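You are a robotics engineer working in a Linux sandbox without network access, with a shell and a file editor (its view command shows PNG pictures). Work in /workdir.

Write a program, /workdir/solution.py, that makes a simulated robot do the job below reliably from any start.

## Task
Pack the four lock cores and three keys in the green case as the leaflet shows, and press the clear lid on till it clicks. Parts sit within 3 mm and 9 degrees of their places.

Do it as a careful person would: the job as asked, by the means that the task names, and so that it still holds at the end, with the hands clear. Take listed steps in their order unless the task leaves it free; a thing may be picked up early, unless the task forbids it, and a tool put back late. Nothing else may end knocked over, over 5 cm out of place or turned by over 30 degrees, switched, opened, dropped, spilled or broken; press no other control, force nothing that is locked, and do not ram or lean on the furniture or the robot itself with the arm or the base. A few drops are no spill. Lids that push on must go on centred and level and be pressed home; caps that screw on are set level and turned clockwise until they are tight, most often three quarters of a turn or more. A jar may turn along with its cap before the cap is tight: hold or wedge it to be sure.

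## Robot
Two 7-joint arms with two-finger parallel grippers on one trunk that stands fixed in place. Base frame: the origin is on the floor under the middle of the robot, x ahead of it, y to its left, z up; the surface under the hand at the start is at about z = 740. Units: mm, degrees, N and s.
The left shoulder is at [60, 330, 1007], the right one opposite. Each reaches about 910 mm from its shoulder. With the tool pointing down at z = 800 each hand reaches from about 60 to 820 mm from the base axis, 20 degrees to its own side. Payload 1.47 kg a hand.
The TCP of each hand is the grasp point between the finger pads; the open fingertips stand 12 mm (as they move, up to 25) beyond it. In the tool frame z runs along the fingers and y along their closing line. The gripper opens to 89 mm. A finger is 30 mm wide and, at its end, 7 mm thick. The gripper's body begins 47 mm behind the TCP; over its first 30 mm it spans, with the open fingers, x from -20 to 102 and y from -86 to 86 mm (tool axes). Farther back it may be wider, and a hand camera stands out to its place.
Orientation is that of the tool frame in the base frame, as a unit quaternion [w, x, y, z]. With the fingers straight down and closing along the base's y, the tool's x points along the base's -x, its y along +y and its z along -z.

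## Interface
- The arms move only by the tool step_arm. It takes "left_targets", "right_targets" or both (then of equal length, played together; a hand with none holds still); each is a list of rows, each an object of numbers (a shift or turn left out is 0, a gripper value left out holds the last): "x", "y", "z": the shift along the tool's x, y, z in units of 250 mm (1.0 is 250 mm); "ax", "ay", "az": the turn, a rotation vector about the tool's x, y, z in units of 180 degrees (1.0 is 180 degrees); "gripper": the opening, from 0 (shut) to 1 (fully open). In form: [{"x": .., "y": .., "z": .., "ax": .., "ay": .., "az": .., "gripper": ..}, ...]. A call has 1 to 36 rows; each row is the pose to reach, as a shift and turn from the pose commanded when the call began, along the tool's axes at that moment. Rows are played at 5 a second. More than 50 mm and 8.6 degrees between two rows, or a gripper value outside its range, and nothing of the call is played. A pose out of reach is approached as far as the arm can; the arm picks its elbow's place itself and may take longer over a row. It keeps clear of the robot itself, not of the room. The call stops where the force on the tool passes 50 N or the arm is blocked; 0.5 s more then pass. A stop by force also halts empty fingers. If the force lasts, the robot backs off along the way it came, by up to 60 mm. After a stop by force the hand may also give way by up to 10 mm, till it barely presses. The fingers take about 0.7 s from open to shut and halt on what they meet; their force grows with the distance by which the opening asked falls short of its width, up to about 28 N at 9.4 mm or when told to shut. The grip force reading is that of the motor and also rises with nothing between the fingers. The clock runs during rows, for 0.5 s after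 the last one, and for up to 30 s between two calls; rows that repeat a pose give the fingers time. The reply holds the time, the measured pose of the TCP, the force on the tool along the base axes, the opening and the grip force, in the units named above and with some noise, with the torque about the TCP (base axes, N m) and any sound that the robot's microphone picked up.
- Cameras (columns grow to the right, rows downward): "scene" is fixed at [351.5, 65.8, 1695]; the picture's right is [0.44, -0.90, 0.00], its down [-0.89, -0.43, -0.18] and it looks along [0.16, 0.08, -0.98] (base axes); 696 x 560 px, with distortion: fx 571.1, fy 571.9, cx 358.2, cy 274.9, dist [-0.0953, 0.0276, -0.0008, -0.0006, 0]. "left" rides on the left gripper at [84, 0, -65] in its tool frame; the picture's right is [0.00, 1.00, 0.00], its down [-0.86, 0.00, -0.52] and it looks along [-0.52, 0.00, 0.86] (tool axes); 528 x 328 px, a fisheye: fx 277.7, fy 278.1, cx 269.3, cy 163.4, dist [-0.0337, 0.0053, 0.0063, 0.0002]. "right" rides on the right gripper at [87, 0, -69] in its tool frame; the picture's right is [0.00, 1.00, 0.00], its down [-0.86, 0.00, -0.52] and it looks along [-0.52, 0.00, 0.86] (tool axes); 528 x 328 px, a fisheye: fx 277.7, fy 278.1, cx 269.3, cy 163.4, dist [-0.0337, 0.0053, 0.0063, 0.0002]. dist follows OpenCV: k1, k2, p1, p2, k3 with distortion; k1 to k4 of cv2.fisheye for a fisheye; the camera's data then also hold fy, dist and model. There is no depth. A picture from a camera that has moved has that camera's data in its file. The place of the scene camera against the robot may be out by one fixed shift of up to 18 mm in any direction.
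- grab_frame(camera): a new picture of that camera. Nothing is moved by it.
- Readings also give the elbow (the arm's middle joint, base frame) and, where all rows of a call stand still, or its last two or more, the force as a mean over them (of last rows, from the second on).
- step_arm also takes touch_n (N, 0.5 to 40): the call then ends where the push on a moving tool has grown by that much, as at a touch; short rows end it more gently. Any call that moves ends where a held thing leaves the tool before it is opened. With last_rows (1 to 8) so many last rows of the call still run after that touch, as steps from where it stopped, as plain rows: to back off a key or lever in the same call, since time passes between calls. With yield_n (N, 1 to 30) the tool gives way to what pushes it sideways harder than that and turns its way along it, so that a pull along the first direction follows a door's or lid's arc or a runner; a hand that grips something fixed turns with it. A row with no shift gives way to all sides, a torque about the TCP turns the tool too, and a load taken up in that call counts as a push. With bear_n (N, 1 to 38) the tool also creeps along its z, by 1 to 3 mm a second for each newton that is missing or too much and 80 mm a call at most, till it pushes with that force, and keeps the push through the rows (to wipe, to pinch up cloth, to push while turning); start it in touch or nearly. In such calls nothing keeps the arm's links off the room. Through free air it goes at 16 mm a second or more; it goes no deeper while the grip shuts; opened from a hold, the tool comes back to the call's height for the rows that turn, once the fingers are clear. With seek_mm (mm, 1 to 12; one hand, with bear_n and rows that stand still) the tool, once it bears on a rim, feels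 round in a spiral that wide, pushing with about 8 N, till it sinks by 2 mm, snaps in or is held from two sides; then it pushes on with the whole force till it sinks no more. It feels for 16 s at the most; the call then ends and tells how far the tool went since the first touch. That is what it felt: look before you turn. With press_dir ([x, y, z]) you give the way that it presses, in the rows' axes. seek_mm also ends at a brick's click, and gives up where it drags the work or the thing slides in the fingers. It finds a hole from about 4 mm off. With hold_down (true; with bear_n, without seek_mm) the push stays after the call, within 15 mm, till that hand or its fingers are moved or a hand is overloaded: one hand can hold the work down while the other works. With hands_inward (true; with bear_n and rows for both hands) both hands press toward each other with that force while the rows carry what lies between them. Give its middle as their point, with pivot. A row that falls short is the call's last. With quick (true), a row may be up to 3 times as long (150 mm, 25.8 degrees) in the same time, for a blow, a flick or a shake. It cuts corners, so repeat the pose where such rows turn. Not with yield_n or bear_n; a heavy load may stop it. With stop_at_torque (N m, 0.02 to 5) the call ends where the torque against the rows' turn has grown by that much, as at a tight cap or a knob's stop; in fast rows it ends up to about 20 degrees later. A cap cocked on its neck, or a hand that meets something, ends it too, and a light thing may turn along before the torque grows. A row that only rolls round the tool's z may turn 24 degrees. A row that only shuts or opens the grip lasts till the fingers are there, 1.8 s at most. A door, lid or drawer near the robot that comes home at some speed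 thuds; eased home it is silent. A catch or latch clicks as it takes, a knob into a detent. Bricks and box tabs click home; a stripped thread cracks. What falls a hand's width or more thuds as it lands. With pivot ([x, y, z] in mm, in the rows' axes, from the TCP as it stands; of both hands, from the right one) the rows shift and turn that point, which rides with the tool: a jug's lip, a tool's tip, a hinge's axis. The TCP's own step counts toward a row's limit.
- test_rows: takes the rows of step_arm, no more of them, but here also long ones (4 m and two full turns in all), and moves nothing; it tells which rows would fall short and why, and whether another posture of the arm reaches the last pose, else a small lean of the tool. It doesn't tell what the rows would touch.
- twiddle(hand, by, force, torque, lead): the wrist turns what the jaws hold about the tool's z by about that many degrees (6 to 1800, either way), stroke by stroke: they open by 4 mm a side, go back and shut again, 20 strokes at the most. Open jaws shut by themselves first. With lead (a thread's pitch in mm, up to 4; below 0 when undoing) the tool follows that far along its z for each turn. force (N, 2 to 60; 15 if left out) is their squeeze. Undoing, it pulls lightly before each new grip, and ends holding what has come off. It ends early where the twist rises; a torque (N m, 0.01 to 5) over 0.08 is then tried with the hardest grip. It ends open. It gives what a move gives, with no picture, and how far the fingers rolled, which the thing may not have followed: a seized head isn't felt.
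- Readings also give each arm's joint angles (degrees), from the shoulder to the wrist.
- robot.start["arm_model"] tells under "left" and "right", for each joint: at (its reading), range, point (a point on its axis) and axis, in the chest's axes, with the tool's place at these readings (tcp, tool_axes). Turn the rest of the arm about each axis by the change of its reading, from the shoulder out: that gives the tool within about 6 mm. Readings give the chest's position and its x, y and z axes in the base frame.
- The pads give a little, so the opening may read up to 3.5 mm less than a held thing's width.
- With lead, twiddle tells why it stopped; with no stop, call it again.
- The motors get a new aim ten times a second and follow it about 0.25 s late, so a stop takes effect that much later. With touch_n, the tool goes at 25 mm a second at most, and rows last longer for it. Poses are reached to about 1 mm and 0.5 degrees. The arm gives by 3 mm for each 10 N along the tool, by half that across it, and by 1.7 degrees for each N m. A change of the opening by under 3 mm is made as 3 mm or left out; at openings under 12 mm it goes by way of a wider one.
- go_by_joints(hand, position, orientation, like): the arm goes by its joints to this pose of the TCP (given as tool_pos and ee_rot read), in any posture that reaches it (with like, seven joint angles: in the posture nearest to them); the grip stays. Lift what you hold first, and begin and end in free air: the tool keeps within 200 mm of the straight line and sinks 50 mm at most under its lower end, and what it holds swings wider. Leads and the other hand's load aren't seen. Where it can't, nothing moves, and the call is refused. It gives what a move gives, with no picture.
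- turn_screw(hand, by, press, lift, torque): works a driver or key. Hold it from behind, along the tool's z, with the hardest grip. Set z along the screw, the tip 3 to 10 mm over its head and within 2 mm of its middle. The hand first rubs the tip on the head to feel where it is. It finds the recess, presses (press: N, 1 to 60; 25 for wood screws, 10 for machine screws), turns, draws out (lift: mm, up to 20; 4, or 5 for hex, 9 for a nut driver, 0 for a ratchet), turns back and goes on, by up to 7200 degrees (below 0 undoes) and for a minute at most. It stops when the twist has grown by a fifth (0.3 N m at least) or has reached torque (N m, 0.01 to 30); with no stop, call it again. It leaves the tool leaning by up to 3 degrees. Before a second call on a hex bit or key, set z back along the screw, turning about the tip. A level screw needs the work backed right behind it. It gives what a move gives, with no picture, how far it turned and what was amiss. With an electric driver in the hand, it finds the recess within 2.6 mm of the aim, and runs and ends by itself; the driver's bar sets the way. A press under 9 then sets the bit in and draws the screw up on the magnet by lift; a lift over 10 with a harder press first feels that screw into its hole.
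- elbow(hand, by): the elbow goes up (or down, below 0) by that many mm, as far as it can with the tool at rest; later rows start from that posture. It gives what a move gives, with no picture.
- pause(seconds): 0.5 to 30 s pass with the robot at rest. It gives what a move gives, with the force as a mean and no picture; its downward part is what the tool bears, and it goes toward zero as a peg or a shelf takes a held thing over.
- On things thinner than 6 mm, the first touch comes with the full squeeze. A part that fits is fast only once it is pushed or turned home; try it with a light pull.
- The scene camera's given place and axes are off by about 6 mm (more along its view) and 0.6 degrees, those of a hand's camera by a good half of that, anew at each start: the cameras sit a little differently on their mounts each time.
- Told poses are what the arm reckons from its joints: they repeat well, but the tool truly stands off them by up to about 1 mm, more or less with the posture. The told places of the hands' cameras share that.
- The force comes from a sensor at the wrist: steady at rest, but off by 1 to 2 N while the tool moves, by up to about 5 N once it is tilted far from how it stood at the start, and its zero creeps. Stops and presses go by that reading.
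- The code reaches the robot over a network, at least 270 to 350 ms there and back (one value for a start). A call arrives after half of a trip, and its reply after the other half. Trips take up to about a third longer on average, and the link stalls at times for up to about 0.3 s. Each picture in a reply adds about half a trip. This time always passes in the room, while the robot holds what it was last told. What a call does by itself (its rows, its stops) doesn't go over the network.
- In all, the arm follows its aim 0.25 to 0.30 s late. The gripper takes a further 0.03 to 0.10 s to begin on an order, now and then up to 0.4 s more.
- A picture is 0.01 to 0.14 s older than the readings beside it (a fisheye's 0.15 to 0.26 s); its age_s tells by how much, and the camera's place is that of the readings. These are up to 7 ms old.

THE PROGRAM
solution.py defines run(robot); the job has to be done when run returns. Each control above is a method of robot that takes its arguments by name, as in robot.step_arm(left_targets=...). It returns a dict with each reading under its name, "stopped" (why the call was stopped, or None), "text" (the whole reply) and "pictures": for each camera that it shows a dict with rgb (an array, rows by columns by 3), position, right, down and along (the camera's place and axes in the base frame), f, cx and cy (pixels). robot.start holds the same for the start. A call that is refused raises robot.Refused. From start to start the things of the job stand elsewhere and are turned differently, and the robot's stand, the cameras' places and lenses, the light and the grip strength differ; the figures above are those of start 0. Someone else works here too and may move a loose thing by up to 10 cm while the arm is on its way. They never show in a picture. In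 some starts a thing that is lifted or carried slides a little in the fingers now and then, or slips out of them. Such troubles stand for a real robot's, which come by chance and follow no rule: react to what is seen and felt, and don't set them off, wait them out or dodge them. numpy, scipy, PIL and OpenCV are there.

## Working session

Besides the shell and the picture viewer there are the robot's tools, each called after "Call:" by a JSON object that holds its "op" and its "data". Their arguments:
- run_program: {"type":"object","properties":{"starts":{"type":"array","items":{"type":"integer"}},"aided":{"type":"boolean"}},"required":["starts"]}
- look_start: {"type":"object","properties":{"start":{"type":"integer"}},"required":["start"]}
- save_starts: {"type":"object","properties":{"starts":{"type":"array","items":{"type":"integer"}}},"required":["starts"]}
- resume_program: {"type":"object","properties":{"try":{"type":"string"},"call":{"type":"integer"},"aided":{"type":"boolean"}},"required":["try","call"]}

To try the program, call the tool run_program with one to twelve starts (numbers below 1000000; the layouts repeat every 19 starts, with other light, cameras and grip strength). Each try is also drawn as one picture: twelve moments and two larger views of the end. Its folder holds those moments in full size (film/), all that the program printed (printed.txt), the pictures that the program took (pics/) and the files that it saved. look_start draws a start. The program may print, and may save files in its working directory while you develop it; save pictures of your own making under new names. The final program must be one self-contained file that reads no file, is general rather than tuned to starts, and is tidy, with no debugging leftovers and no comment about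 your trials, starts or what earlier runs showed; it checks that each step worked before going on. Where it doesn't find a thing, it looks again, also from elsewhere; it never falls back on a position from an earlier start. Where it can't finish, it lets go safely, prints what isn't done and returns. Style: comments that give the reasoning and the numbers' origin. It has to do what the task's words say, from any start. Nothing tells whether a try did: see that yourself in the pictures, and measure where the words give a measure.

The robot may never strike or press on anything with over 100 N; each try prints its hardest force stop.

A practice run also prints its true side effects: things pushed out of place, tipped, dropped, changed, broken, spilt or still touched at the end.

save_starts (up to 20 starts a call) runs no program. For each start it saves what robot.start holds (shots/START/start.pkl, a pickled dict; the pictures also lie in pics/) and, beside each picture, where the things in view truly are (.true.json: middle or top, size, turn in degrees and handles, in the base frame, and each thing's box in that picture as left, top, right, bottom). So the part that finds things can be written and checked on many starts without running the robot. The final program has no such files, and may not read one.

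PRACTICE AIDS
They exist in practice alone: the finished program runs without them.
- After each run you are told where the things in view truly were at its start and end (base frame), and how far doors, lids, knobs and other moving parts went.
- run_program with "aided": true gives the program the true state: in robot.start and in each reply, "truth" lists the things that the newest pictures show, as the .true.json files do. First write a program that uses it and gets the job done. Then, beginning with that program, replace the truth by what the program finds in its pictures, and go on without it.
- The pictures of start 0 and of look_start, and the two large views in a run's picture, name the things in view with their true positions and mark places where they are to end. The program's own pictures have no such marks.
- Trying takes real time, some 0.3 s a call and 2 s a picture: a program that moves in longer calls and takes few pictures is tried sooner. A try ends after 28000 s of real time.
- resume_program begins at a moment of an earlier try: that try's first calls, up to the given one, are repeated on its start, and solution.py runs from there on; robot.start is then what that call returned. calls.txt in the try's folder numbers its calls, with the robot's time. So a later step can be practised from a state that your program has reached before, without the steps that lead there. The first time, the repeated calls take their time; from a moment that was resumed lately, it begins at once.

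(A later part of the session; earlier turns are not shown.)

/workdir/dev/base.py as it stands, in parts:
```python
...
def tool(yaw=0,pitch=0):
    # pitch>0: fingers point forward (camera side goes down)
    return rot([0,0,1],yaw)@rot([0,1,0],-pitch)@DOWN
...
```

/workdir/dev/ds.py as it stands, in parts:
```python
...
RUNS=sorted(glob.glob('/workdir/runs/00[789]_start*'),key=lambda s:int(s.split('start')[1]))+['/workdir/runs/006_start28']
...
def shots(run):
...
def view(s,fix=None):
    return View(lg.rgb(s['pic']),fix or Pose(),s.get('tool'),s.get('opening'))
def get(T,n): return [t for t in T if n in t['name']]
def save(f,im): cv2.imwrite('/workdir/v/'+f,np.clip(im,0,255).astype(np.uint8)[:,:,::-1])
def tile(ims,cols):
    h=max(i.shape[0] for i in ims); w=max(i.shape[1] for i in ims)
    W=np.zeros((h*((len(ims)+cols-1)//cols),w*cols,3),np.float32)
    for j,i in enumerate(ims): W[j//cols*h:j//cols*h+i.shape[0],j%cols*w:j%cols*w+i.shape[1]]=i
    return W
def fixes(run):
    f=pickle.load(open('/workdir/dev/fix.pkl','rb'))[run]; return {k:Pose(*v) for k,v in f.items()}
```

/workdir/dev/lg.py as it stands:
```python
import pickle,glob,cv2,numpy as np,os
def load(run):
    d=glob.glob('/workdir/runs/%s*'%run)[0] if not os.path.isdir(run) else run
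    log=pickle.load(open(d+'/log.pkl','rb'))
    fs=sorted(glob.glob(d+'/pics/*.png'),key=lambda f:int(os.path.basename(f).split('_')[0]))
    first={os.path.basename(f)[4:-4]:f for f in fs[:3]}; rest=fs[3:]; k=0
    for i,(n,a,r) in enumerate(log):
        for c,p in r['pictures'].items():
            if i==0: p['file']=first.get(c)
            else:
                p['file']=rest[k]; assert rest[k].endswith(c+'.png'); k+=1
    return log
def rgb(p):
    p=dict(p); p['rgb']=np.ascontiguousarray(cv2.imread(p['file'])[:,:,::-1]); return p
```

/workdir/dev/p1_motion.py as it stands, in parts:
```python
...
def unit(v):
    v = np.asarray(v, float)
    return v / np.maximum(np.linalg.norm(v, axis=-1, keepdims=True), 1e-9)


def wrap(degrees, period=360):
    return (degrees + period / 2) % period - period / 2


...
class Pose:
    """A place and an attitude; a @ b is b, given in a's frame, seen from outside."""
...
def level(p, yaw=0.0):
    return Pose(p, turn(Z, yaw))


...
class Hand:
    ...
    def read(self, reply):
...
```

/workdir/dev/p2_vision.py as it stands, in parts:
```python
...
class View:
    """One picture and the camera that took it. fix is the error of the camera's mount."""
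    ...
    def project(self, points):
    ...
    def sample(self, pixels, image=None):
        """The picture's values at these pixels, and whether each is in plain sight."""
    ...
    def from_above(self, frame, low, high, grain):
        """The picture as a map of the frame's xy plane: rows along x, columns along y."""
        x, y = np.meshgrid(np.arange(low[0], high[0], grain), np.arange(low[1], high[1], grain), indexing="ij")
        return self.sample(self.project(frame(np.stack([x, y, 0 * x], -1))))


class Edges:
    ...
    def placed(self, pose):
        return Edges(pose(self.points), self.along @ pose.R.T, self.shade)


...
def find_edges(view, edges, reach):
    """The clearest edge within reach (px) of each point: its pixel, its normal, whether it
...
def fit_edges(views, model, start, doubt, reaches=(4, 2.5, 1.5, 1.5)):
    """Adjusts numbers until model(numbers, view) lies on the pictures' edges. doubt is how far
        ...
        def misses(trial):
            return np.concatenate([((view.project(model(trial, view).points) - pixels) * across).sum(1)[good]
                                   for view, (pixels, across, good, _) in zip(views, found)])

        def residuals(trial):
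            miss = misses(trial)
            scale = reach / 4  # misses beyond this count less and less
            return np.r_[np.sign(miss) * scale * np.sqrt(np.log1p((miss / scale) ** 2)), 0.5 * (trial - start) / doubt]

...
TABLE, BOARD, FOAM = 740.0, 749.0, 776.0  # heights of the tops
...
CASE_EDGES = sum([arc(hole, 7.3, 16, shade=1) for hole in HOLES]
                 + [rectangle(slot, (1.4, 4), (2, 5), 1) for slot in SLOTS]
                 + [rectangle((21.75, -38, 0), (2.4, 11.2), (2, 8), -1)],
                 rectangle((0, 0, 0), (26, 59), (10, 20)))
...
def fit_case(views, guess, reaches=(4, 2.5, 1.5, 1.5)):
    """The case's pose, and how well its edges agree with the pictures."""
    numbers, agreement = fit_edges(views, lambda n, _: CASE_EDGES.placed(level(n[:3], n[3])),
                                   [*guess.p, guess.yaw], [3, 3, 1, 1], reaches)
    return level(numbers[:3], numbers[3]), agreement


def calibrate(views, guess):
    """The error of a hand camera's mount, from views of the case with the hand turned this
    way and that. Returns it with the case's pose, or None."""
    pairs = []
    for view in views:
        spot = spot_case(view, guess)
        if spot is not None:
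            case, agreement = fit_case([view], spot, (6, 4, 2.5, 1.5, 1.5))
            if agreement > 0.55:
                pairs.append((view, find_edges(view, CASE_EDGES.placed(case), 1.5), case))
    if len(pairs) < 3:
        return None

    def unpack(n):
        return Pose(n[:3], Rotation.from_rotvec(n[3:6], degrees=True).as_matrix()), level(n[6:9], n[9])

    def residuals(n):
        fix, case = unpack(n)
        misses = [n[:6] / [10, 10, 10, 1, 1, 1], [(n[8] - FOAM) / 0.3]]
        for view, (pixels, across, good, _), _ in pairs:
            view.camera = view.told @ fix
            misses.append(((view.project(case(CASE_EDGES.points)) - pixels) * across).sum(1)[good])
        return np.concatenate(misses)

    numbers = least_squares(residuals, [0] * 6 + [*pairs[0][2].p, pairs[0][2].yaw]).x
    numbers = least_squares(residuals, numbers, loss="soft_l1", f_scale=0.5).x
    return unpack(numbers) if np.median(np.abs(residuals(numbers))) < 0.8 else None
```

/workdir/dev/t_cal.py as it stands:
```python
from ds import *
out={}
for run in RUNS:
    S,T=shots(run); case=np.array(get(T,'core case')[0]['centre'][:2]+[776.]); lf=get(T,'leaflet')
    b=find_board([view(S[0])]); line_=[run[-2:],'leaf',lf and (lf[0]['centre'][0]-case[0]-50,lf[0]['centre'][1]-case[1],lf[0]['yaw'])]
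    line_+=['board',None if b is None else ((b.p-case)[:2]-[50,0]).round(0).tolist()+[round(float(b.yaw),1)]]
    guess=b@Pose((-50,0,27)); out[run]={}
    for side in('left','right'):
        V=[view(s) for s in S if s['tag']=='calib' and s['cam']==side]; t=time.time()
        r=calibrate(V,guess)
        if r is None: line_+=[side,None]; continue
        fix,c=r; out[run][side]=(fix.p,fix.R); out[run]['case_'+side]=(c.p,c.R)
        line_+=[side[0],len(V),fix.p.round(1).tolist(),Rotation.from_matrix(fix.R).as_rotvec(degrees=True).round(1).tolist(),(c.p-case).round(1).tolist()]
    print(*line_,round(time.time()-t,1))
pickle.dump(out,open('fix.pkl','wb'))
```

View /workdir/v/o1.png

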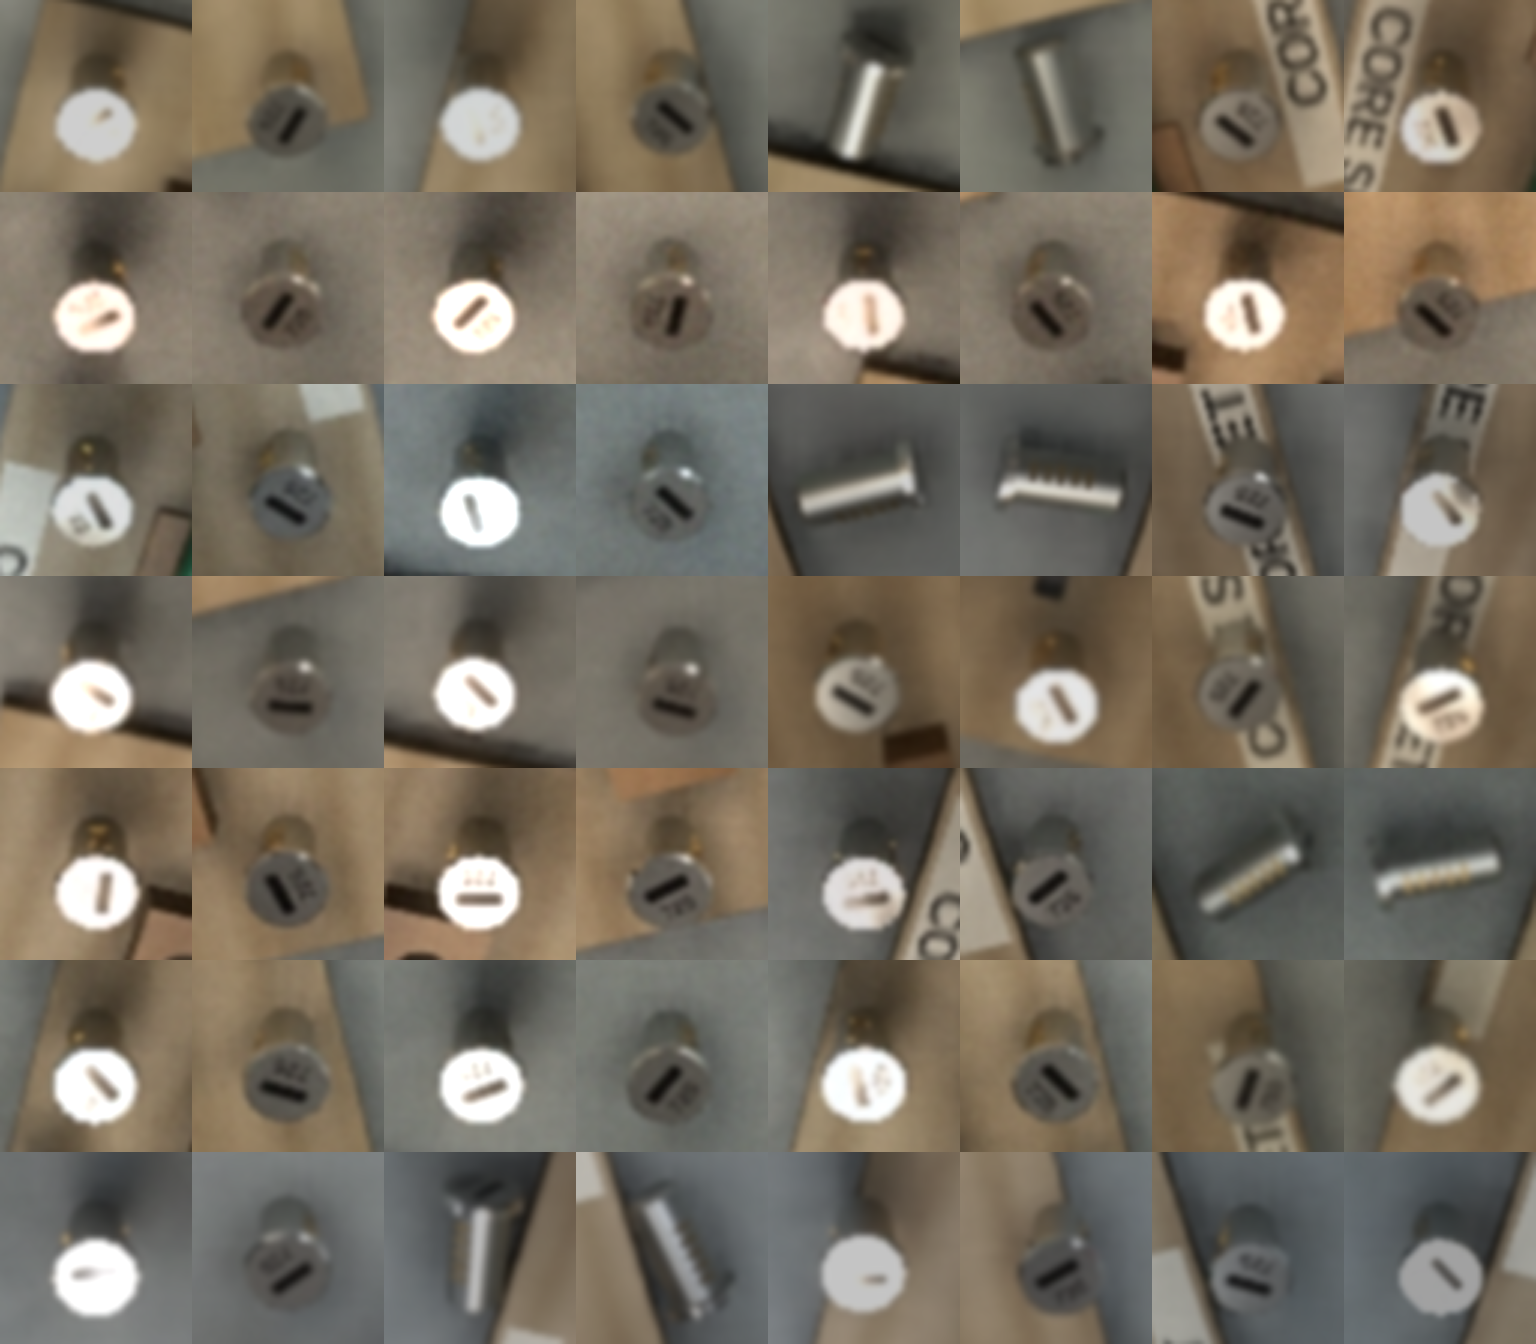

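```bash
cd /workdir/dev; cat > t_l.py <<'E'
from ds import *
for run in RUNS:
    S,T=shots(run); b=np.array(get(T,'kit board')[0]['centre']); l=get(T,'lid')[0]; lf=get(T,'leaflet')[0]
    print(int(run[-2:])%19,'board',b[:2].astype(int).tolist(),'lid',(np.array(l['centre'])-b)[:2].astype(int).tolist(),int(l['yaw']),'cores',[((np.array(t['centre'])-b)[:2].astype(int).tolist()+([('L',int(wrap(t['yaw']+90)))] if t['tilt']>20 else [])) for t in get(T,'matched')],
      'bask',(np.array(get(T,'basket')[0]['centre'])-b)[:2].astype(int).tolist())
E
python3 t_l.py | sort -n
cat > t_s.py <<'E'
from ds import *
def shift(m,d):
    return cv2.warpAffine(m,np.float32([[1,0,d[1]],[0,1,d[0]]]),m.shape[1::-1],flags=cv2.INTER_LINEAR|cv2.WARP_INVERSE_MAP,borderMode=cv2.BORDER_REPLICATE)
def feats(v,frame,low,high):
    rgb,seen=v.from_above(frame,low,high,1.0)
    L=np.log(rgb+10); g=L.mean(2); w=L[...,0]-L[...,2]
    seen=cv2.erode(seen.astype(np.uint8),np.ones((21,21)))>0
    dirs=[np.array([np.cos(a),np.sin(a)]) for a in np.arange(16)*np.pi/8]
    inn=np.array([shift(L,6.7*d) for d in dirs]); out=np.array([shift(L,10.2*d) for d in dirs])
    face=inn.mean(0)
    dd=np.sqrt(((inn-out)**2).mean(-1))
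    ring=np.minimum(dd,0.2).mean(0); ring2=np.minimum(dd,0.08).mean(0)
    uni=np.sqrt(((inn-face)**2).mean(-1)).mean(0)
    fg=face.mean(2)
    bar=np.max([fg-np.max([shift(g,1.3*d+t*np.array([-d[1],d[0]])) for t in(-2.7,0,2.7)],0) for d in dirs],0)
    warm=face[...,0]-face[...,2]-np.percentile(w[seen],10) if seen.any() else 0*g
    return np.stack([ring,ring2,uni,np.clip(bar,0,.4),fg-np.log(120),warm],-1),seen
D=[]
for run in RUNS:
    S,T=shots(run); F=fixes(run); b=np.array(get(T,'kit board')[0]['centre'][:2])
    low,high=np.array([-260,-360]),(150,360); x,y=np.meshgrid(np.arange(-260,150),np.arange(-360,360),indexing='ij')
    for z in(740,749):
        on=np.maximum(abs(x)-130,abs(y)-230); ok=(on>4) if z==740 else (on<2)
        fs=[];ws=[]
        for s in S:
            if s['tag']=='survey':
                v=view(s,F[s['cam']]); f,seen=feats(v,level((*b,z+27)),low,high)
                c=v.camera.p; cos=(c[2]-z-27)/np.sqrt((x+b[0]-c[0])**2+(y+b[1]-c[1])**2+(c[2]-z-27)**2)
                fs.append(f[ok].astype(np.float16)); ws.append((seen*cos)[ok].astype(np.float16))
        tr=[(np.array(t['centre'][:2])-b,t['tilt']) for t in get(T,'matched')]
        D.append((run,z,np.c_[x[ok],y[ok]].astype(np.int16),np.array(fs),np.array(ws),tr))
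pickle.dump(D,open('/tmp/feat.pkl','wb'))
E
time python3 t_s.py
```

```text
0 board [590, 70] lid [53, -45] -89 cores [[-113, 213], [-123, 158], [-39, 249, ('L', 87)], [-107, 20]] bask [0, 540]
1 board [640, -30] lid [46, 7] -80 cores [[-140, 293], [-35, 304], [-136, 253], [-54, 217]] bask [0, 540]
2 board [640, -80] lid [76, 144] -82 cores [[-108, 61], [-151, -89, ('L', -5)], [53, 266], [-122, -14]] bask [0, 540]
3 board [590, -30] lid [27, 18] 95 cores [[-112, 247], [-68, -203], [-63, 258], [-121, 2]] bask [0, 540]
4 board [590, -30] lid [83, 176] -60 cores [[-102, 199], [-9, 207], [-143, 36], [-153, -106, ('L', 87)]] bask [0, 540]
5 board [740, -30] lid [84, 147] 73 cores [[-118, 185], [-125, -55], [-89, 270], [-121, 145]] bask [0, 540]
6 board [590, 20] lid [59, -86] -117 cores [[-143, -52], [62, 291], [-138, 71, ('L', -71)], [-127, 179]] bask [0, 540]
7 board [590, -80] lid [46, -148] 97 cores [[25, 252], [-125, 157], [-144, 112, ('L', -154)], [-54, 129]] bask [0, 540]
8 board [690, -80] lid [53, 71] 85 cores [[-114, -132], [96, 247], [-60, 254, ('L', -75)], [-95, 131]] bask [0, 540]
9 board [690, -130] lid [89, 24] -108 cores [[-116, 259], [-48, -93], [-129, 125], [-84, 311]] bask [0, 540]
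10 board [690, -80] lid [58, 62] 52 cores [[48, 287], [-120, -148], [-107, -6], [-35, 258]] bask [0, 540]
11 board [640, -80] lid [91, 90] 46 cores [[-112, 193], [-89, -204], [-121, 288], [-112, 106]] bask [0, 540]
12 board [590, -30] lid [99, 53] 75 cores [[-98, 111], [-122, -93], [-41, 191], [-94, 265]] bask [0, 540]
13 board [740, 20] lid [84, 115] 168 cores [[-140, 193], [-116, 106], [-124, 143], [8, 251, ('L', -85)]] bask [0, 540]
14 board [590, -30] lid [71, 137] 105 cores [[-124, 173], [-126, 253], [-57, 210], [-115, 81]] bask [0, 540]
15 board [590, -80] lid [83, 72] -29 cores [[-40, 282], [-71, 209], [-129, 24], [-141, -190]] bask [0, 540]
16 board [640, 20] lid [121, 72] 92 cores [[-102, -91], [-144, 102], [-43, 297], [-105, 273]] bask [0, 540]
17 board [590, 20] lid [109, 105] 85 cores [[33, 248], [-98, 115], [-145, -17], [-40, -112]] bask [0, 540]
18 board [640, -80] lid [94, -81] -76 cores [[-126, 83], [-13, 259], [-104, -30], [-122, 36]] bask [0, 540]
real	1m28.171s
user	1m31.426s
sys	0m13.852s
```

```bash
cd /workdir/dev; cat > t_s2.py <<'E'
import pickle,numpy as np
D=pickle.load(open('/tmp/feat.pkl','rb'))
def sc(f):
    ring,ring2,uni,bar,br,warm=np.moveaxis(f.astype(np.float32),-1,0)
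    return ring2/0.08*0.5+ring/0.2*0.5-uni*4+np.maximum(bar,np.clip(br-0.2,0,0.4))*2.5-3*np.maximum(0,-0.55-br)-3*np.maximum(0,warm-0.15)
P=[];N=[]
for run,z,xy,f,w,tr in D:
    w=w.astype(np.float32); w=np.where(w>0.6,w**4,0)
    s=(sc(f)*w).sum(0)/(w.sum(0)+0.3); near=np.zeros(len(xy),bool)
    for c,tilt in tr:
        d=np.hypot(*(xy-c).T); near|=d<20
        on=max(abs(c[0])-130,abs(c[1])-230)<0
        if tilt<20 and on==(z==749):
            i=np.argmax(np.where(d<5,s,-9)); P.append((round(float(s[i]),2),run[-2:],c.tolist(),round(float(d[i]),1),int((w[:,i]>0).sum())))
    i=np.argmax(np.where(near,-9,s)); N.append((round(float(s[i]),2),run[-2:],z,xy[i].tolist()))
P.sort();N.sort(reverse=True)
print(*P[:8],sep='\n'); print('maxerr',max(p[3] for p in P),len(P)); print(*N[:10],sep='\n')
E
python3 t_s2.py
```

```text
(0.86, '37', [-126.0, 83.0], 3.2, 3)
(0.94, '19', [-107.0, 20.0], 2.2, 2)
(0.94, '37', [-122.0, 36.0], 1.0, 3)
(0.97, '37', [-13.0, 259.0], 1.0, 3)
(0.99, '23', [-143.0, 36.0], 1.4, 3)
(1.19, '27', [-114.0, -132.0], 1.4, 1)
(1.2, '30', [-89.0, -204.0], 2.2, 3)
(1.21, '21', [-122.0, -14.0], 0.0, 2)
maxerr 4.1 69
(1.29, '28', 749, [-62, 42])
(1.24, '36', 749, [-63, 42])
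(1.23, '35', 749, [-63, 42])
(1.23, '20', 749, [-62, 42])
(1.2, '32', 749, [-63, 42])
(1.15, '25', 749, [-64, 42])
(1.12, '30', 749, [-33, 38])
(1.11, '26', 749, [-33, 38])
(1.09, '37', 749, [-34, 39])
(1.07, '29', 749, [-34, 39])
```

```bash
cd /workdir/dev; sed -i 's/near=np.zeros(len(xy),bool)/near=(abs(xy[:,0]+50)<36)\&(abs(xy[:,1])<70)/' t_s2.py; python3 t_s2.py | tail -11
cat > t_c2.py <<'E'
from ds import *
ims=[]
for r,xy in [(37,(-126,83)),(19,(-107,20)),(37,(-122,36)),(37,(-13,259)),(23,(-143,36)),(27,(-114,-132))]:
    run=[u for u in RUNS if u.endswith(str(r))][0]
    S,T=shots(run); F=fixes(run); b=np.array(get(T,'kit board')[0]['centre'][:2]); z=776 if max(abs(xy[0])-130,abs(xy[1])-230)<0 else 767; row=[]
    for s in S:
        if s['tag']=='survey':
            v=view(s,F[s['cam']]); rgb,seen=v.from_above(level((*(b+xy),z)),(-24,-24),(24,24),0.25)
            if seen.mean()>.8: row.append(rgb)
    ims+=(row+[row[0]*0]*4)[:4]
save('o1.png',tile(ims,8))
E
python3 t_c2.py
```

```text
maxerr 4.1 69
(1.04, '35', 749, [-126, 111])
(0.97, '21', 749, [-111, 10])
(0.92, '26', 749, [-111, -13])
(0.91, '28', 749, [-112, 12])
(0.9, '34', 749, [-111, -17])
(0.87, '37', 749, [-112, 10])
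(0.87, '24', 749, [-112, -15])
(0.86, '36', 749, [-112, -20])
(0.86, '20', 749, [-112, 40])
(0.85, '30', 749, [-112, 12])
```

View /workdir/v/o1.png

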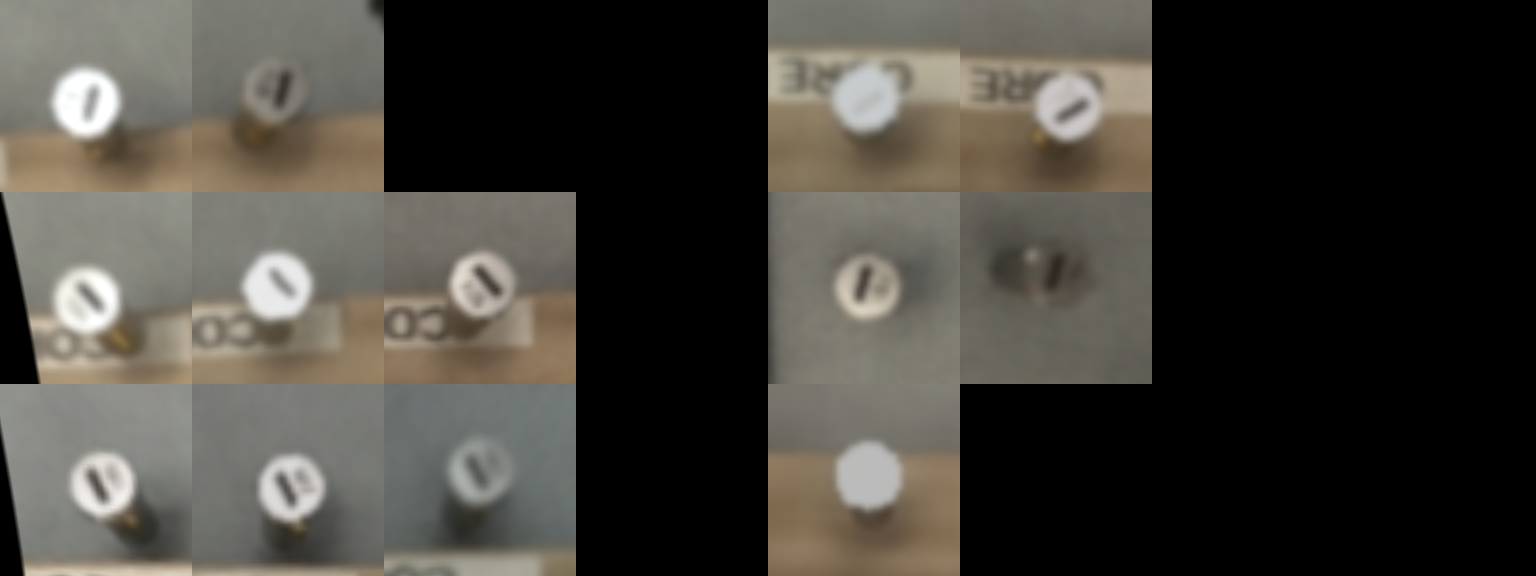

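```bash
cd /workdir/dev; cat > t_cal2.py <<'E'
from ds import *
import os
if not os.path.exists('/tmp/obs.pkl'):
  O={}
  for run in RUNS:
    S,T=shots(run); F=fixes(run); case=np.array(get(T,'core case')[0]['centre'][:2]+[776.])
    for side in('left','right'):
        obs=[];cores=[]
        for s in S:
            if s['cam']!=side: continue
            v=view(s,F[side])
            if s['tag'] in('calib','survey') and v.sample(v.project(level(case)(CASE_EDGES.points)))[1].mean()>0.6:
                c,ag=fit_case([v],level(case),(6,4,2.5,1.5,1.5))
                if ag>0.5: obs.append((s['tag'],v,find_edges(v,CASE_EDGES.placed(c),1.5),ag))
            if s['tag'] in('core','survey'):
                for t in get(T,'matched'):
                    if t['tilt']>20: continue
                    top=np.array(t['centre'][:2]+[776. if t['centre'][2]>758 else 767.])
                    e=arc((0,0,0),8.5,24)
                    if not v.sample(v.project(top+e.points*1.3))[1].all() or unit(v.camera.p-top)[2]<0.8: continue
                    n,ag=fit_edges([v],lambda n,_:e.placed(Pose((*n,top[2]))),top[:2],[3,3],(5,3,2,1.5))
                    if ag>0.85: cores.append((s['tag'],v,v.project(np.r_[n,top[2]]),top))
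        for o in obs+cores: o[1].rgb=o[1].free=None
        O[run,side]=(case,[(a,v.__dict__,c,d) for a,v,c,d in obs],[(a,v.__dict__,c,d) for a,v,c,d in cores])
  class P(pickle.Pickler):
    def reducer_override(s,o):
        return NotImplemented
  def flat(d): d=dict(d); d['told']=(d['told'].p,d['told'].R); d['camera']=d['tool']=None; return d
  O={k:(c,[(a,flat(v),x,y) for a,v,x,y in o],[(a,flat(v),x,y) for a,v,x,y in co]) for k,(c,o,co) in O.items()}
  pickle.dump(O,open('/tmp/obs.pkl','wb'))
O=pickle.load(open('/tmp/obs.pkl','rb'))
def mk(d):
    v=View.__new__(View); v.__dict__.update(d); v.told=Pose(*d['told']); return v
def unpack(n): return Pose(n[:3], Rotation.from_rotvec(n[3:6], degrees=True).as_matrix()), level(n[6:9], n[9])
for tags,pr in [(('calib',),[10,10,10,1,1,1]),(('calib',),[1,1,2,.05,.05,.03]),(('calib','survey'),[10,10,10,1,1,1]),(('calib','survey'),[1,1,2,.05,.05,.05]),(('calib','survey'),[1,1,2,.02,.02,.02]),(('calib','survey'),[1,1,2,.005,.005,.005])]:
    E={'core':[],'survey':[]};N=[]
    for k,(case,obs,cores) in O.items():
        ob=[(mk(v),e) for t,v,e,_ in obs if t in tags]
        def res(n):
            fix,c=unpack(n); m=[n[:6]/pr,[(n[8]-FOAM)/0.1]]
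            for v,(px,ac,good,_) in ob:
                v.camera=v.told@fix; d=((v.project(c(CASE_EDGES.points))-px)*ac).sum(1)[good]; m.append(np.sign(d)*np.sqrt(2*(np.sqrt(1+d*d)-1)))
            return np.concatenate(m)
        n=least_squares(res,[0]*6+[*case,0]).x; fix,c=unpack(n); N.append(np.r_[n[:6],n[6:9]-case,n[9]])
        for t,v,px,top in cores:
            v=mk(v); v.camera=v.told@fix
            E[t].append(least_squares(lambda d:v.project(top+[*d,0])-px,[0,0]).x)
    print(tags,pr,'n std',np.std(N,0).round(2),'mean',np.mean(N,0).round(2))
    for t in E: e=np.linalg.norm(E[t],axis=1); print('   ',t,len(e),'rms',np.sqrt((e**2).mean()).round(2),'max',e.max().round(1))
E
time python3 t_cal2.py
```

```text
('calib',) [10, 10, 10, 1, 1, 1] n std [2.16 2.13 4.04 0.3  0.27 0.52 0.72 0.71 0.07 0.56] mean [ 0.42 -0.1  -0.9  -0.19 -0.04  0.08  0.06  0.23 -0.03 -0.06]
    core 17 rms 1.15 max 2.6
    survey 66 rms 1.49 max 2.9
('calib',) [1, 1, 2, 0.05, 0.05, 0.03] n std [2.15 2.1  4.02 0.04 0.04 0.01 0.72 0.71 0.1  0.19] mean [ 0.35  0.38 -0.81 -0.03  0.    0.    0.05  0.21 -0.06  0.03]
    core 17 rms 0.99 max 1.7
    survey 66 rms 1.22 max 2.5
('calib', 'survey') [10, 10, 10, 1, 1, 1] n std [2.19 2.13 4.03 0.28 0.35 0.45 0.72 0.71 0.09 0.54] mean [-0.37  0.03 -0.84 -0.14  0.3  -0.3   0.05  0.23 -0.05  0.41]
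    core 17 rms 1.19 max 2.1
    survey 66 rms 1.32 max 2.3
('calib', 'survey') [1, 1, 2, 0.05, 0.05, 0.05] n std [2.15 2.09 4.   0.06 0.05 0.03 0.72 0.72 0.11 0.19] mean [ 0.28  0.39 -0.78 -0.02  0.03  0.01  0.05  0.21 -0.07  0.03]
    core 17 rms 0.99 max 1.7
    survey 66 rms 1.15 max 2.3
('calib', 'survey') [1, 1, 2, 0.02, 0.02, 0.02] n std [2.21 2.15 4.   0.01 0.01 0.01 0.72 0.72 0.11 0.19] mean [ 0.37  0.44 -0.77 -0.    0.01  0.    0.05  0.2  -0.07  0.03]
    core 17 rms 0.99 max 1.7
    survey 66 rms 1.2 max 2.4
('calib', 'survey') [1, 1, 2, 0.005, 0.005, 0.005] n std [2.23 2.17 4.01 0.   0.   0.   0.72 0.72 0.11 0.19] mean [ 0.39  0.45 -0.77 -0.    0.    0.    0.05  0.2  -0.07  0.03]
    core 17 rms 1.0 max 1.7
    survey 66 rms 1.22 max 2.5
real	0m19.299s
user	0m22.151s
sys	0m0.779s
```

```bash
cd /workdir/dev; python3 - <<'E'
s=open('p2_vision.py').read()
s=s.replace("misses = [n[:6] / [10, 10, 10, 1, 1, 1], [(n[8] - FOAM) / 0.3]]","misses = [n[:6] / [1, 1, 2, 0.05, 0.05, 0.03], [(n[8] - FOAM) / 0.1]]")
a=s.index("    numbers = least_squares(residuals, [0] * 6")
s=s[:a]+'''    numbers = least_squares(residuals, [0] * 6 + [*pairs[0][2].p, pairs[0][2].yaw]).x
    return unpack(numbers) if np.median(np.abs(residuals(numbers))) < 0.8 else None
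'''
s=s.replace("misses.append(((view.project(case(CASE_EDGES.points)) - pixels) * across).sum(1)[good])","miss = ((view.project(case(CASE_EDGES.points)) - pixels) * across).sum(1)[good]\n            misses.append(miss / (1 + miss ** 2) ** 0.25)")
open('p2_vision.py','w').write(s)
E
python3 t_cal.py | cut -d' ' -f1,10- | head -4; python3 t_s.py; python3 t_s2.py
```

```text
19 l 4 [1.7, 2.5, -7.5] [-0.0, 0.0, 0.0] [0.1, -0.1, -0.1] r 4 [0.5, -2.8, -1.9] [0.0, 0.1, 0.0] [1.1, 0.1, 0.0] 2.5
20 l 4 [1.7, 2.2, -2.8] [-0.1, 0.0, 0.0] [-0.1, -0.1, -0.2] r 4 [-0.2, 1.2, 1.0] [-0.1, -0.0, -0.0] [0.5, -0.5, -0.1] 2.5
21 l 4 [-1.9, -1.2, -3.5] [-0.1, -0.0, -0.0] [-0.3, -1.0, -0.1] r 4 [2.5, -1.0, -2.9] [0.1, 0.0, 0.0] [0.8, 0.3, 0.1] 2.8
22 l 4 [3.9, -2.9, -6.1] [-0.0, 0.0, 0.0] [-0.7, 1.0, -0.2] r 4 [-0.7, 2.0, 2.8] [-0.0, 0.0, 0.0] [1.3, -1.7, -0.1] 2.8
(0.9, '23', [-143.0, 36.0], 2.0, 3)
(1.17, '27', [-114.0, -132.0], 1.4, 1)
(1.19, '33', [-126.0, 253.0], 2.2, 1)
(1.23, '27', [96.0, 247.0], 2.0, 2)
(1.26, '29', [-107.0, -6.0], 1.0, 2)
(1.3, '30', [-89.0, -204.0], 1.4, 3)
(1.32, '28', [-84.0, 311.0], 0.0, 3)
(1.34, '25', [-143.0, -52.0], 1.0, 3)
maxerr 2.2 69
(0.97, '26', 749, [-111, -17])
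(0.96, '20', 749, [-112, 39])
(0.95, '35', 749, [-112, 41])
(0.91, '24', 749, [-113, -15])
(0.88, '36', 749, [-112, -17])
(0.88, '28', 749, [-112, 36])
(0.85, '30', 749, [-112, 12])
(0.85, '29', 749, [-113, 40])
(0.84, '34', 749, [-112, -17])
(0.84, '25', 749, [-113, 13])
```

```bash
cd /workdir/dev; cat > t_s3.py <<'E'
import pickle,numpy as np
np.set_printoptions(precision=2,suppress=True,linewidth=150)
D=pickle.load(open('/tmp/feat.pkl','rb'))
def sc(f):
    ring,ring2,uni,bar,br,warm=np.moveaxis(f.astype(np.float32),-1,0)
    return ring2/0.08*0.5+ring/0.2*0.5-uni*4+np.maximum(bar,np.clip(br-0.2,0,0.4))*2.5-3*np.maximum(0,-0.55-br)-3*np.maximum(0,warm-0.15)
want={('23',740):[(-143,36)],('27',749):[(-114,-132)],('33',740):[(-126,253)],('27',740):[(96,247)],('26',749):[(-111,-17)],('20',749):[(-112,39)],('35',749):[(-112,41)],('24',749):[(-113,-15)]}
for run,z,xy,f,w,tr in D:
    for c in want.get((run[-2:],z),[]):
        w=w.astype(np.float32); ww=np.where(w>0.6,w**4,0); s=(sc(f)*ww).sum(0)/(ww.sum(0)+0.3)
        i=np.argmax(np.where(np.hypot(*(xy-c).T)<4,s,-9)); print(run[-2:],c,s[i])
        for k in np.nonzero(ww[:,i])[0]: print('   ',w[k,i].round(2),f[k,i],sc(f[k,i]))
E
python3 t_s3.py
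```

```text
20 (-112, 39) 0.9593618
    0.89 [0.12 0.06 0.08 0.12 0.57 0.12] 1.3008118
    0.95 [0.13 0.07 0.07 0.   0.46 0.15] 1.1094239
    0.92 [0.16 0.07 0.08 0.   0.35 0.15] 0.88819885
23 (-143, 36) 0.89939797
    0.87 [0.2  0.08 0.05 0.4  0.6  0.02] 1.780014
    0.92 [0.2  0.08 0.02 0.4  0.57 0.01] 1.9216766
    0.89 [ 0.1   0.06  0.31  0.   -0.13  0.06] -0.59072113
24 (-113, -15) 0.90686274
    0.93 [0.14 0.07 0.07 0.18 0.33 0.14] 0.97798157
    0.95 [0.16 0.08 0.04 0.18 0.18 0.15] 1.1800385
26 (-111, -17) 0.96759814
    0.94 [0.16 0.08 0.1  0.25 0.27 0.13] 1.1339264
    0.95 [0.17 0.08 0.09 0.25 0.19 0.15] 1.1678498
27 (96, 247) 1.226414
    0.84 [0.16 0.08 0.05 0.38 0.35 0.11] 1.6261444
    0.89 [0.12 0.06 0.05 0.4  0.03 0.11] 1.5016403
27 (-114, -132) 1.1714292
    0.95 [ 0.2   0.08  0.02  0.    0.47 -0.06] 1.6078949
33 (-126, 253) 1.1942314
    0.94 [0.19 0.08 0.08 0.4  0.28 0.02] 1.6628876
35 (-112, 41) 0.9505651
    0.89 [0.13 0.06 0.09 0.16 0.58 0.13] 1.3388824
    0.94 [0.14 0.07 0.07 0.   0.42 0.06] 1.0785522
    0.92 [0.15 0.07 0.09 0.   0.38 0.16] 0.86932683
```

```bash
cd /workdir/dev; cat > t_s.py <<'E'
from ds import *
def shift(m,d):
    return cv2.warpAffine(m,np.float32([[1,0,d[1]],[0,1,d[0]]]),m.shape[1::-1],flags=cv2.INTER_LINEAR|cv2.WARP_INVERSE_MAP,borderMode=cv2.BORDER_REPLICATE)
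G=1.5
def feats(v,frame,low,high):
    rgb,seen=v.from_above(frame,low,high,G)
    L=np.log(rgb+10); g=L.mean(2); w=L[...,0]-L[...,2]
    seen=cv2.erode(seen.astype(np.uint8),np.ones((13,13)))>0
    dirs=[np.array([np.cos(a),np.sin(a)])/G for a in np.arange(16)*np.pi/8]
    inn=np.array([shift(L,6.5*d) for d in dirs]); out=np.array([shift(L,10.5*d) for d in dirs])
    face=inn.mean(0)
    dd=np.sqrt(((inn-out)**2).mean(-1))
    ring2=np.minimum(dd,0.08).mean(0)
    q=np.partition((inn-out).mean(-1),3,axis=0)[3]
    uni=np.sqrt(((inn-face)**2).mean(-1)).mean(0)
    fg=face.mean(2)
    bar=np.max([fg-np.max([shift(g,1.3*d+t*np.array([-d[1],d[0]])) for t in(-2.7,0,2.7)],0) for d in dirs],0)
    warm=face[...,0]-face[...,2]-np.percentile(w[seen],10) if seen.any() else 0*g
    return np.stack([q,ring2,uni,bar,fg-np.log(120),warm],-1),seen
D=[]
for run in RUNS:
    S,T=shots(run); F=fixes(run); b=np.array(get(T,'kit board')[0]['centre'][:2])
    low,high=np.array([-240,-360]),(150,360); x,y=np.meshgrid(np.arange(-240,150,G),np.arange(-360,360,G),indexing='ij')
    for z in(740,749):
        on=np.maximum(abs(x)-130,abs(y)-230); ok=(on>4) if z==740 else (on<2)
        fs=[];ws=[]
        for s in S:
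            if s['tag']=='survey':
                bb=F['case_'+s['cam']].p[:2]+[50,0]
                v=view(s,F[s['cam']]); f,seen=feats(v,level((*bb,z+27)),low,high)
                c=v.camera.p; cos=(c[2]-z-27)/np.sqrt((x+b[0]-c[0])**2+(y+b[1]-c[1])**2+(c[2]-z-27)**2)
                fs.append(f.astype(np.float16)); ws.append((seen*cos).astype(np.float16))
        tr=[(np.array(t['centre'][:2])-b,t['tilt']) for t in get(T,'matched')]
        D.append((run,z,np.stack([x,y],-1).astype(np.int16),ok,np.array(fs),np.array(ws),tr))
pickle.dump(D,open('/tmp/feat.pkl','wb'))
E
cat > t_s2.py <<'E'
import pickle,numpy as np,cv2
D=pickle.load(open('/tmp/feat.pkl','rb'))
def sc(f):
    q,ring2,uni,bar,br,warm=np.moveaxis(f.astype(np.float32),-1,0)
    return ring2/0.08*0.6+np.minimum(np.clip(q/0.3,0,1)+np.clip(bar/0.5,0,1),1)-uni*5-3*np.maximum(0,-0.55-br)-3*np.maximum(0,warm-0.12)
P=[];N=[];P1=[];N1=[]
for run,z,xy,ok,f,w,tr in D:
    w=w.astype(np.float32); w=np.where(w>0.6,w**4,0)
    s1=np.array([cv2.dilate(np.maximum(a,0),np.ones((3,3))) for a in sc(f)])
    s=(s1*w).sum(0)/(w.sum(0)+0.1)*ok; near=(abs(xy[...,0]+50)<36)&(abs(xy[...,1])<70)
    for c,tilt in tr:
        d=np.linalg.norm(xy-c,axis=-1); near|=d<20
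        on=max(abs(c[0])-130,abs(c[1])-230)<0
        if tilt<20 and on==(z==749):
            i=np.unravel_index(np.argmax(np.where(d<5,s,-9)),s.shape); P.append((round(float(s[i]),2),run[-2:],c.tolist(),round(float(d[i]),1),int((w[:,i[0],i[1]]>0).sum())))
            P1+=[a[i] for a,b in zip(s1,w) if b[i]>0.4]
    i=np.unravel_index(np.argmax(np.where(near,-9,s)),s.shape); N.append((round(float(s[i]),2),run[-2:],z,xy[i].tolist()))
    N1.append((s1*(w>0.4)*ok*~near).max())
P.sort();N.sort(reverse=True)
print(*P[:5],sep='\n'); print('maxerr',max(p[3] for p in P),len(P)); print(*N[:6],sep='\n'); print(np.sort(P1)[:12].round(2),np.sort(N1)[-12:].round(2))
E
python3 t_s.py; python3 t_s2.py
```

```text
(1.04, '28', [-84.0, 311.0], 1.0, 3)
(1.07, '34', [-40.0, 282.0], 0.0, 3)
(1.12, '25', [-127.0, 179.0], 1.4, 2)
(1.12, '28', [-48.0, -93.0], 2.2, 2)
(1.14, '34', [-71.0, 209.0], 1.4, 3)
maxerr 3.0 69
(0.89, '34', 749, [-111, 0])
(0.89, '23', 749, [-111, 1])
(0.87, '37', 749, [-111, 0])
(0.82, '20', 749, [-111, 0])
(0.8, '24', 749, [-111, -27])
(0.78, '36', 749, [-111, 0])
[0.83 0.93 0.99 0.99 1.02 1.02 1.05 1.06 1.07 1.07 1.09 1.1 ] [0.87 0.89 0.91 0.91 0.93 0.93 0.94 0.95 0.98 1.01 1.02 1.03]
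```

```bash
cd /workdir/dev; cat > t_ly.py <<'E'
from ds import *
ims=[]
for run in RUNS:
    S,T=shots(run); F=fixes(run)
    for t in get(T,'matched'):
        if t['tilt']<20: continue
        row=[]
        for tag in ('core','survey'):
          for s in S:
            if s['tag']==tag:
                v=view(s,F[s['cam']]); fr=level(t['centre'],t['yaw']+90)
                rgb,seen=v.from_above(fr,(-22,-22),(22,22),0.2)
                if seen.mean()>.9 and unit(v.camera.p-fr.p)[2]>0.65 and (tag=='survey' or np.linalg.norm(v.tool((10,0,80))-fr.p)<20):
                    for x in(-13.5,13.5): rgb[int((x+22)/.2),::8]=(255,0,0)
                    for y in(-8.5,-6,6,8.5): rgb[::8,int((y+22)/.2)]=(255,0,0)
                    row.append(rgb*1.2)
        ims+=(row+[row[0]*0]*5)[:5]
save('o1.png',tile(ims,5))
E
python3 t_ly.py
```

```text
(no output)
```

View /workdir/v/o1.png

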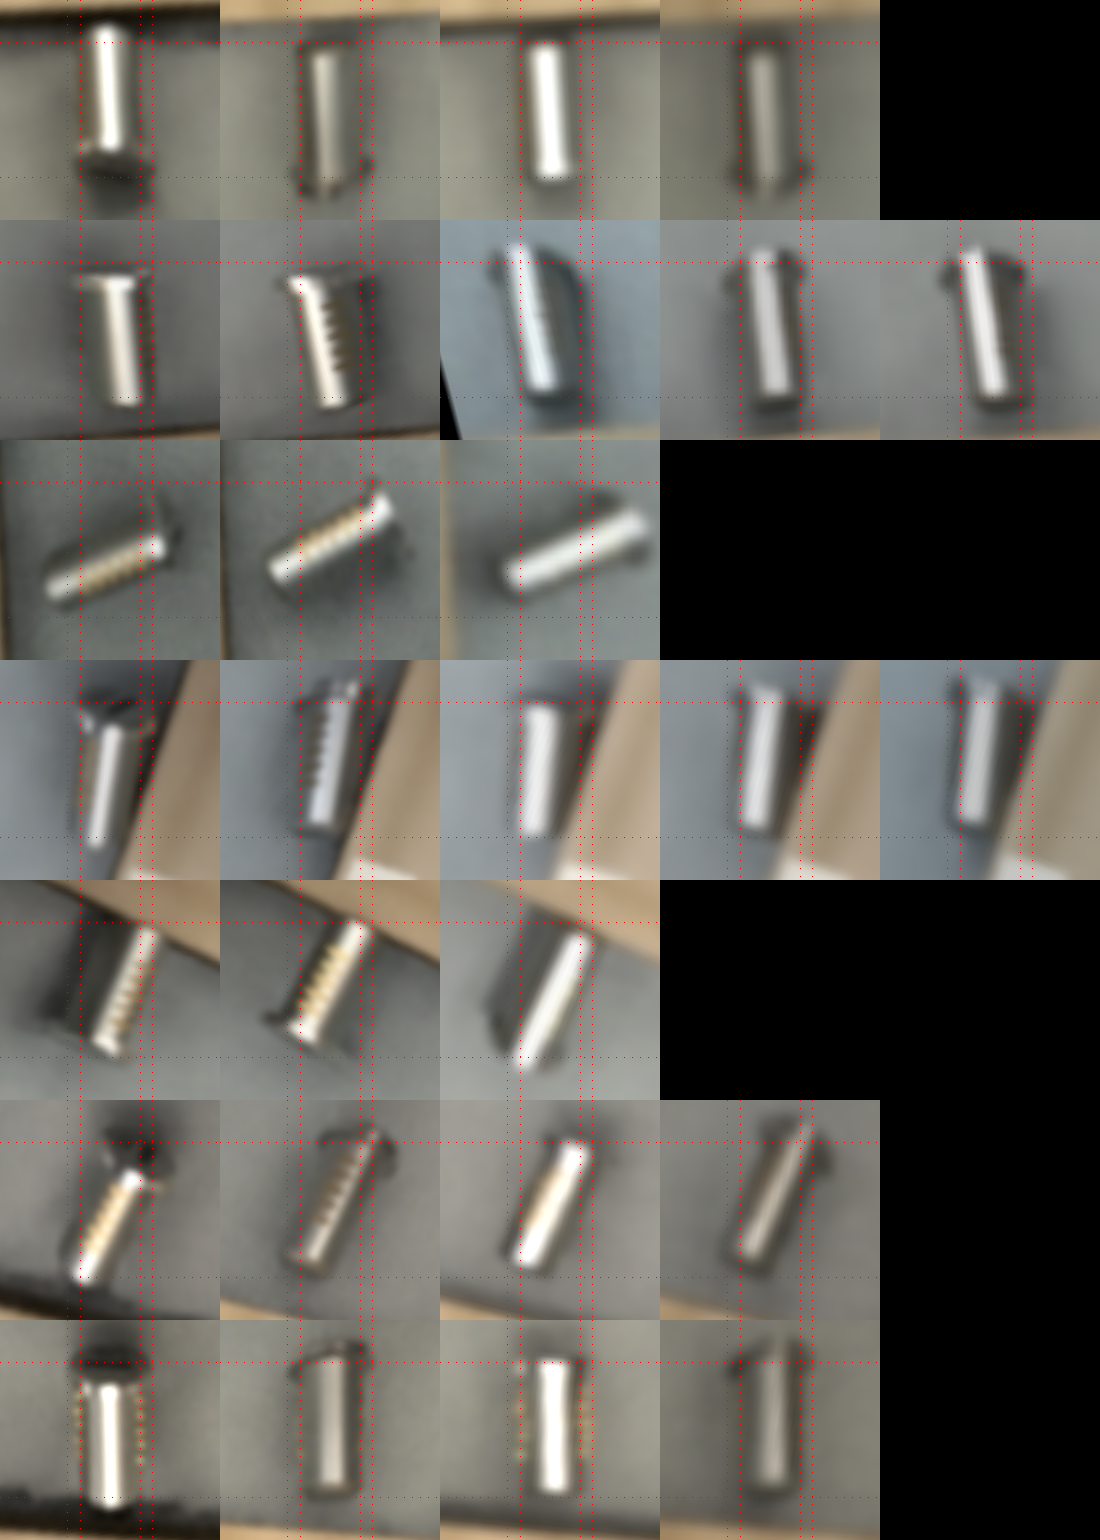

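```bash
cd /workdir/dev; cat > t_k.py <<'E'
from ds import *
ims=[]
for run in RUNS[0:12:3]:
    S,T=shots(run); F=fixes(run); c=F['case_right']
    for s in S:
        if s['tag'] in('key','keys'):
            v=view(s,F[s['cam']])
            K=get(T,' key'); 
            ks=[min(K,key=lambda t:np.linalg.norm(v.tool((10,0,60))-np.array(t['centre'])-Z*24))] if s['tag']=='key' else K
            for t in ks:
                p=v.project(np.array(t['centre'])+Z*6)
                ims.append(cv2.resize(cv2.getRectSubPix(v.rgb,(110,110),(float(p[0]),float(p[1]))),None,fx=3,fy=3,interpolation=cv2.INTER_CUBIC)*1.3)
save('o1.png',tile(ims,5))
E
python3 t_k.py; python3 - <<'E'
import json,glob
f=sorted(glob.glob('/workdir/shots/0/pics/*true.json'))
for t in json.load(open(f[0])) if isinstance(json.load(open(f[0])),list) else json.load(open(f[0])).values():
    print(str(t)[:400])
E
```

```text
0.0
[{'name': 'matched core', 'centre': [477.0, 283.0, 762.0], 'size': [17.0, 17.0, 27.0], 'yaw': 47.0, 'tilt': 0, 'foot_top_z': [749.0, 776.0], 'box': [149, 58, 169, 75]}, {'name': 'matched core', 'centre': [467.0, 228.0, 762.0], 'size': [17.0, 17.0, 27.0], 'yaw': 121.0, 'tilt': 0, 'foot_top_z': [749.0, 776.0], 'box': [110, 55, 131, 72]}, {'name': 'matched core', 'centre': [551.0, 319.0, 747.0], 'siz
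```

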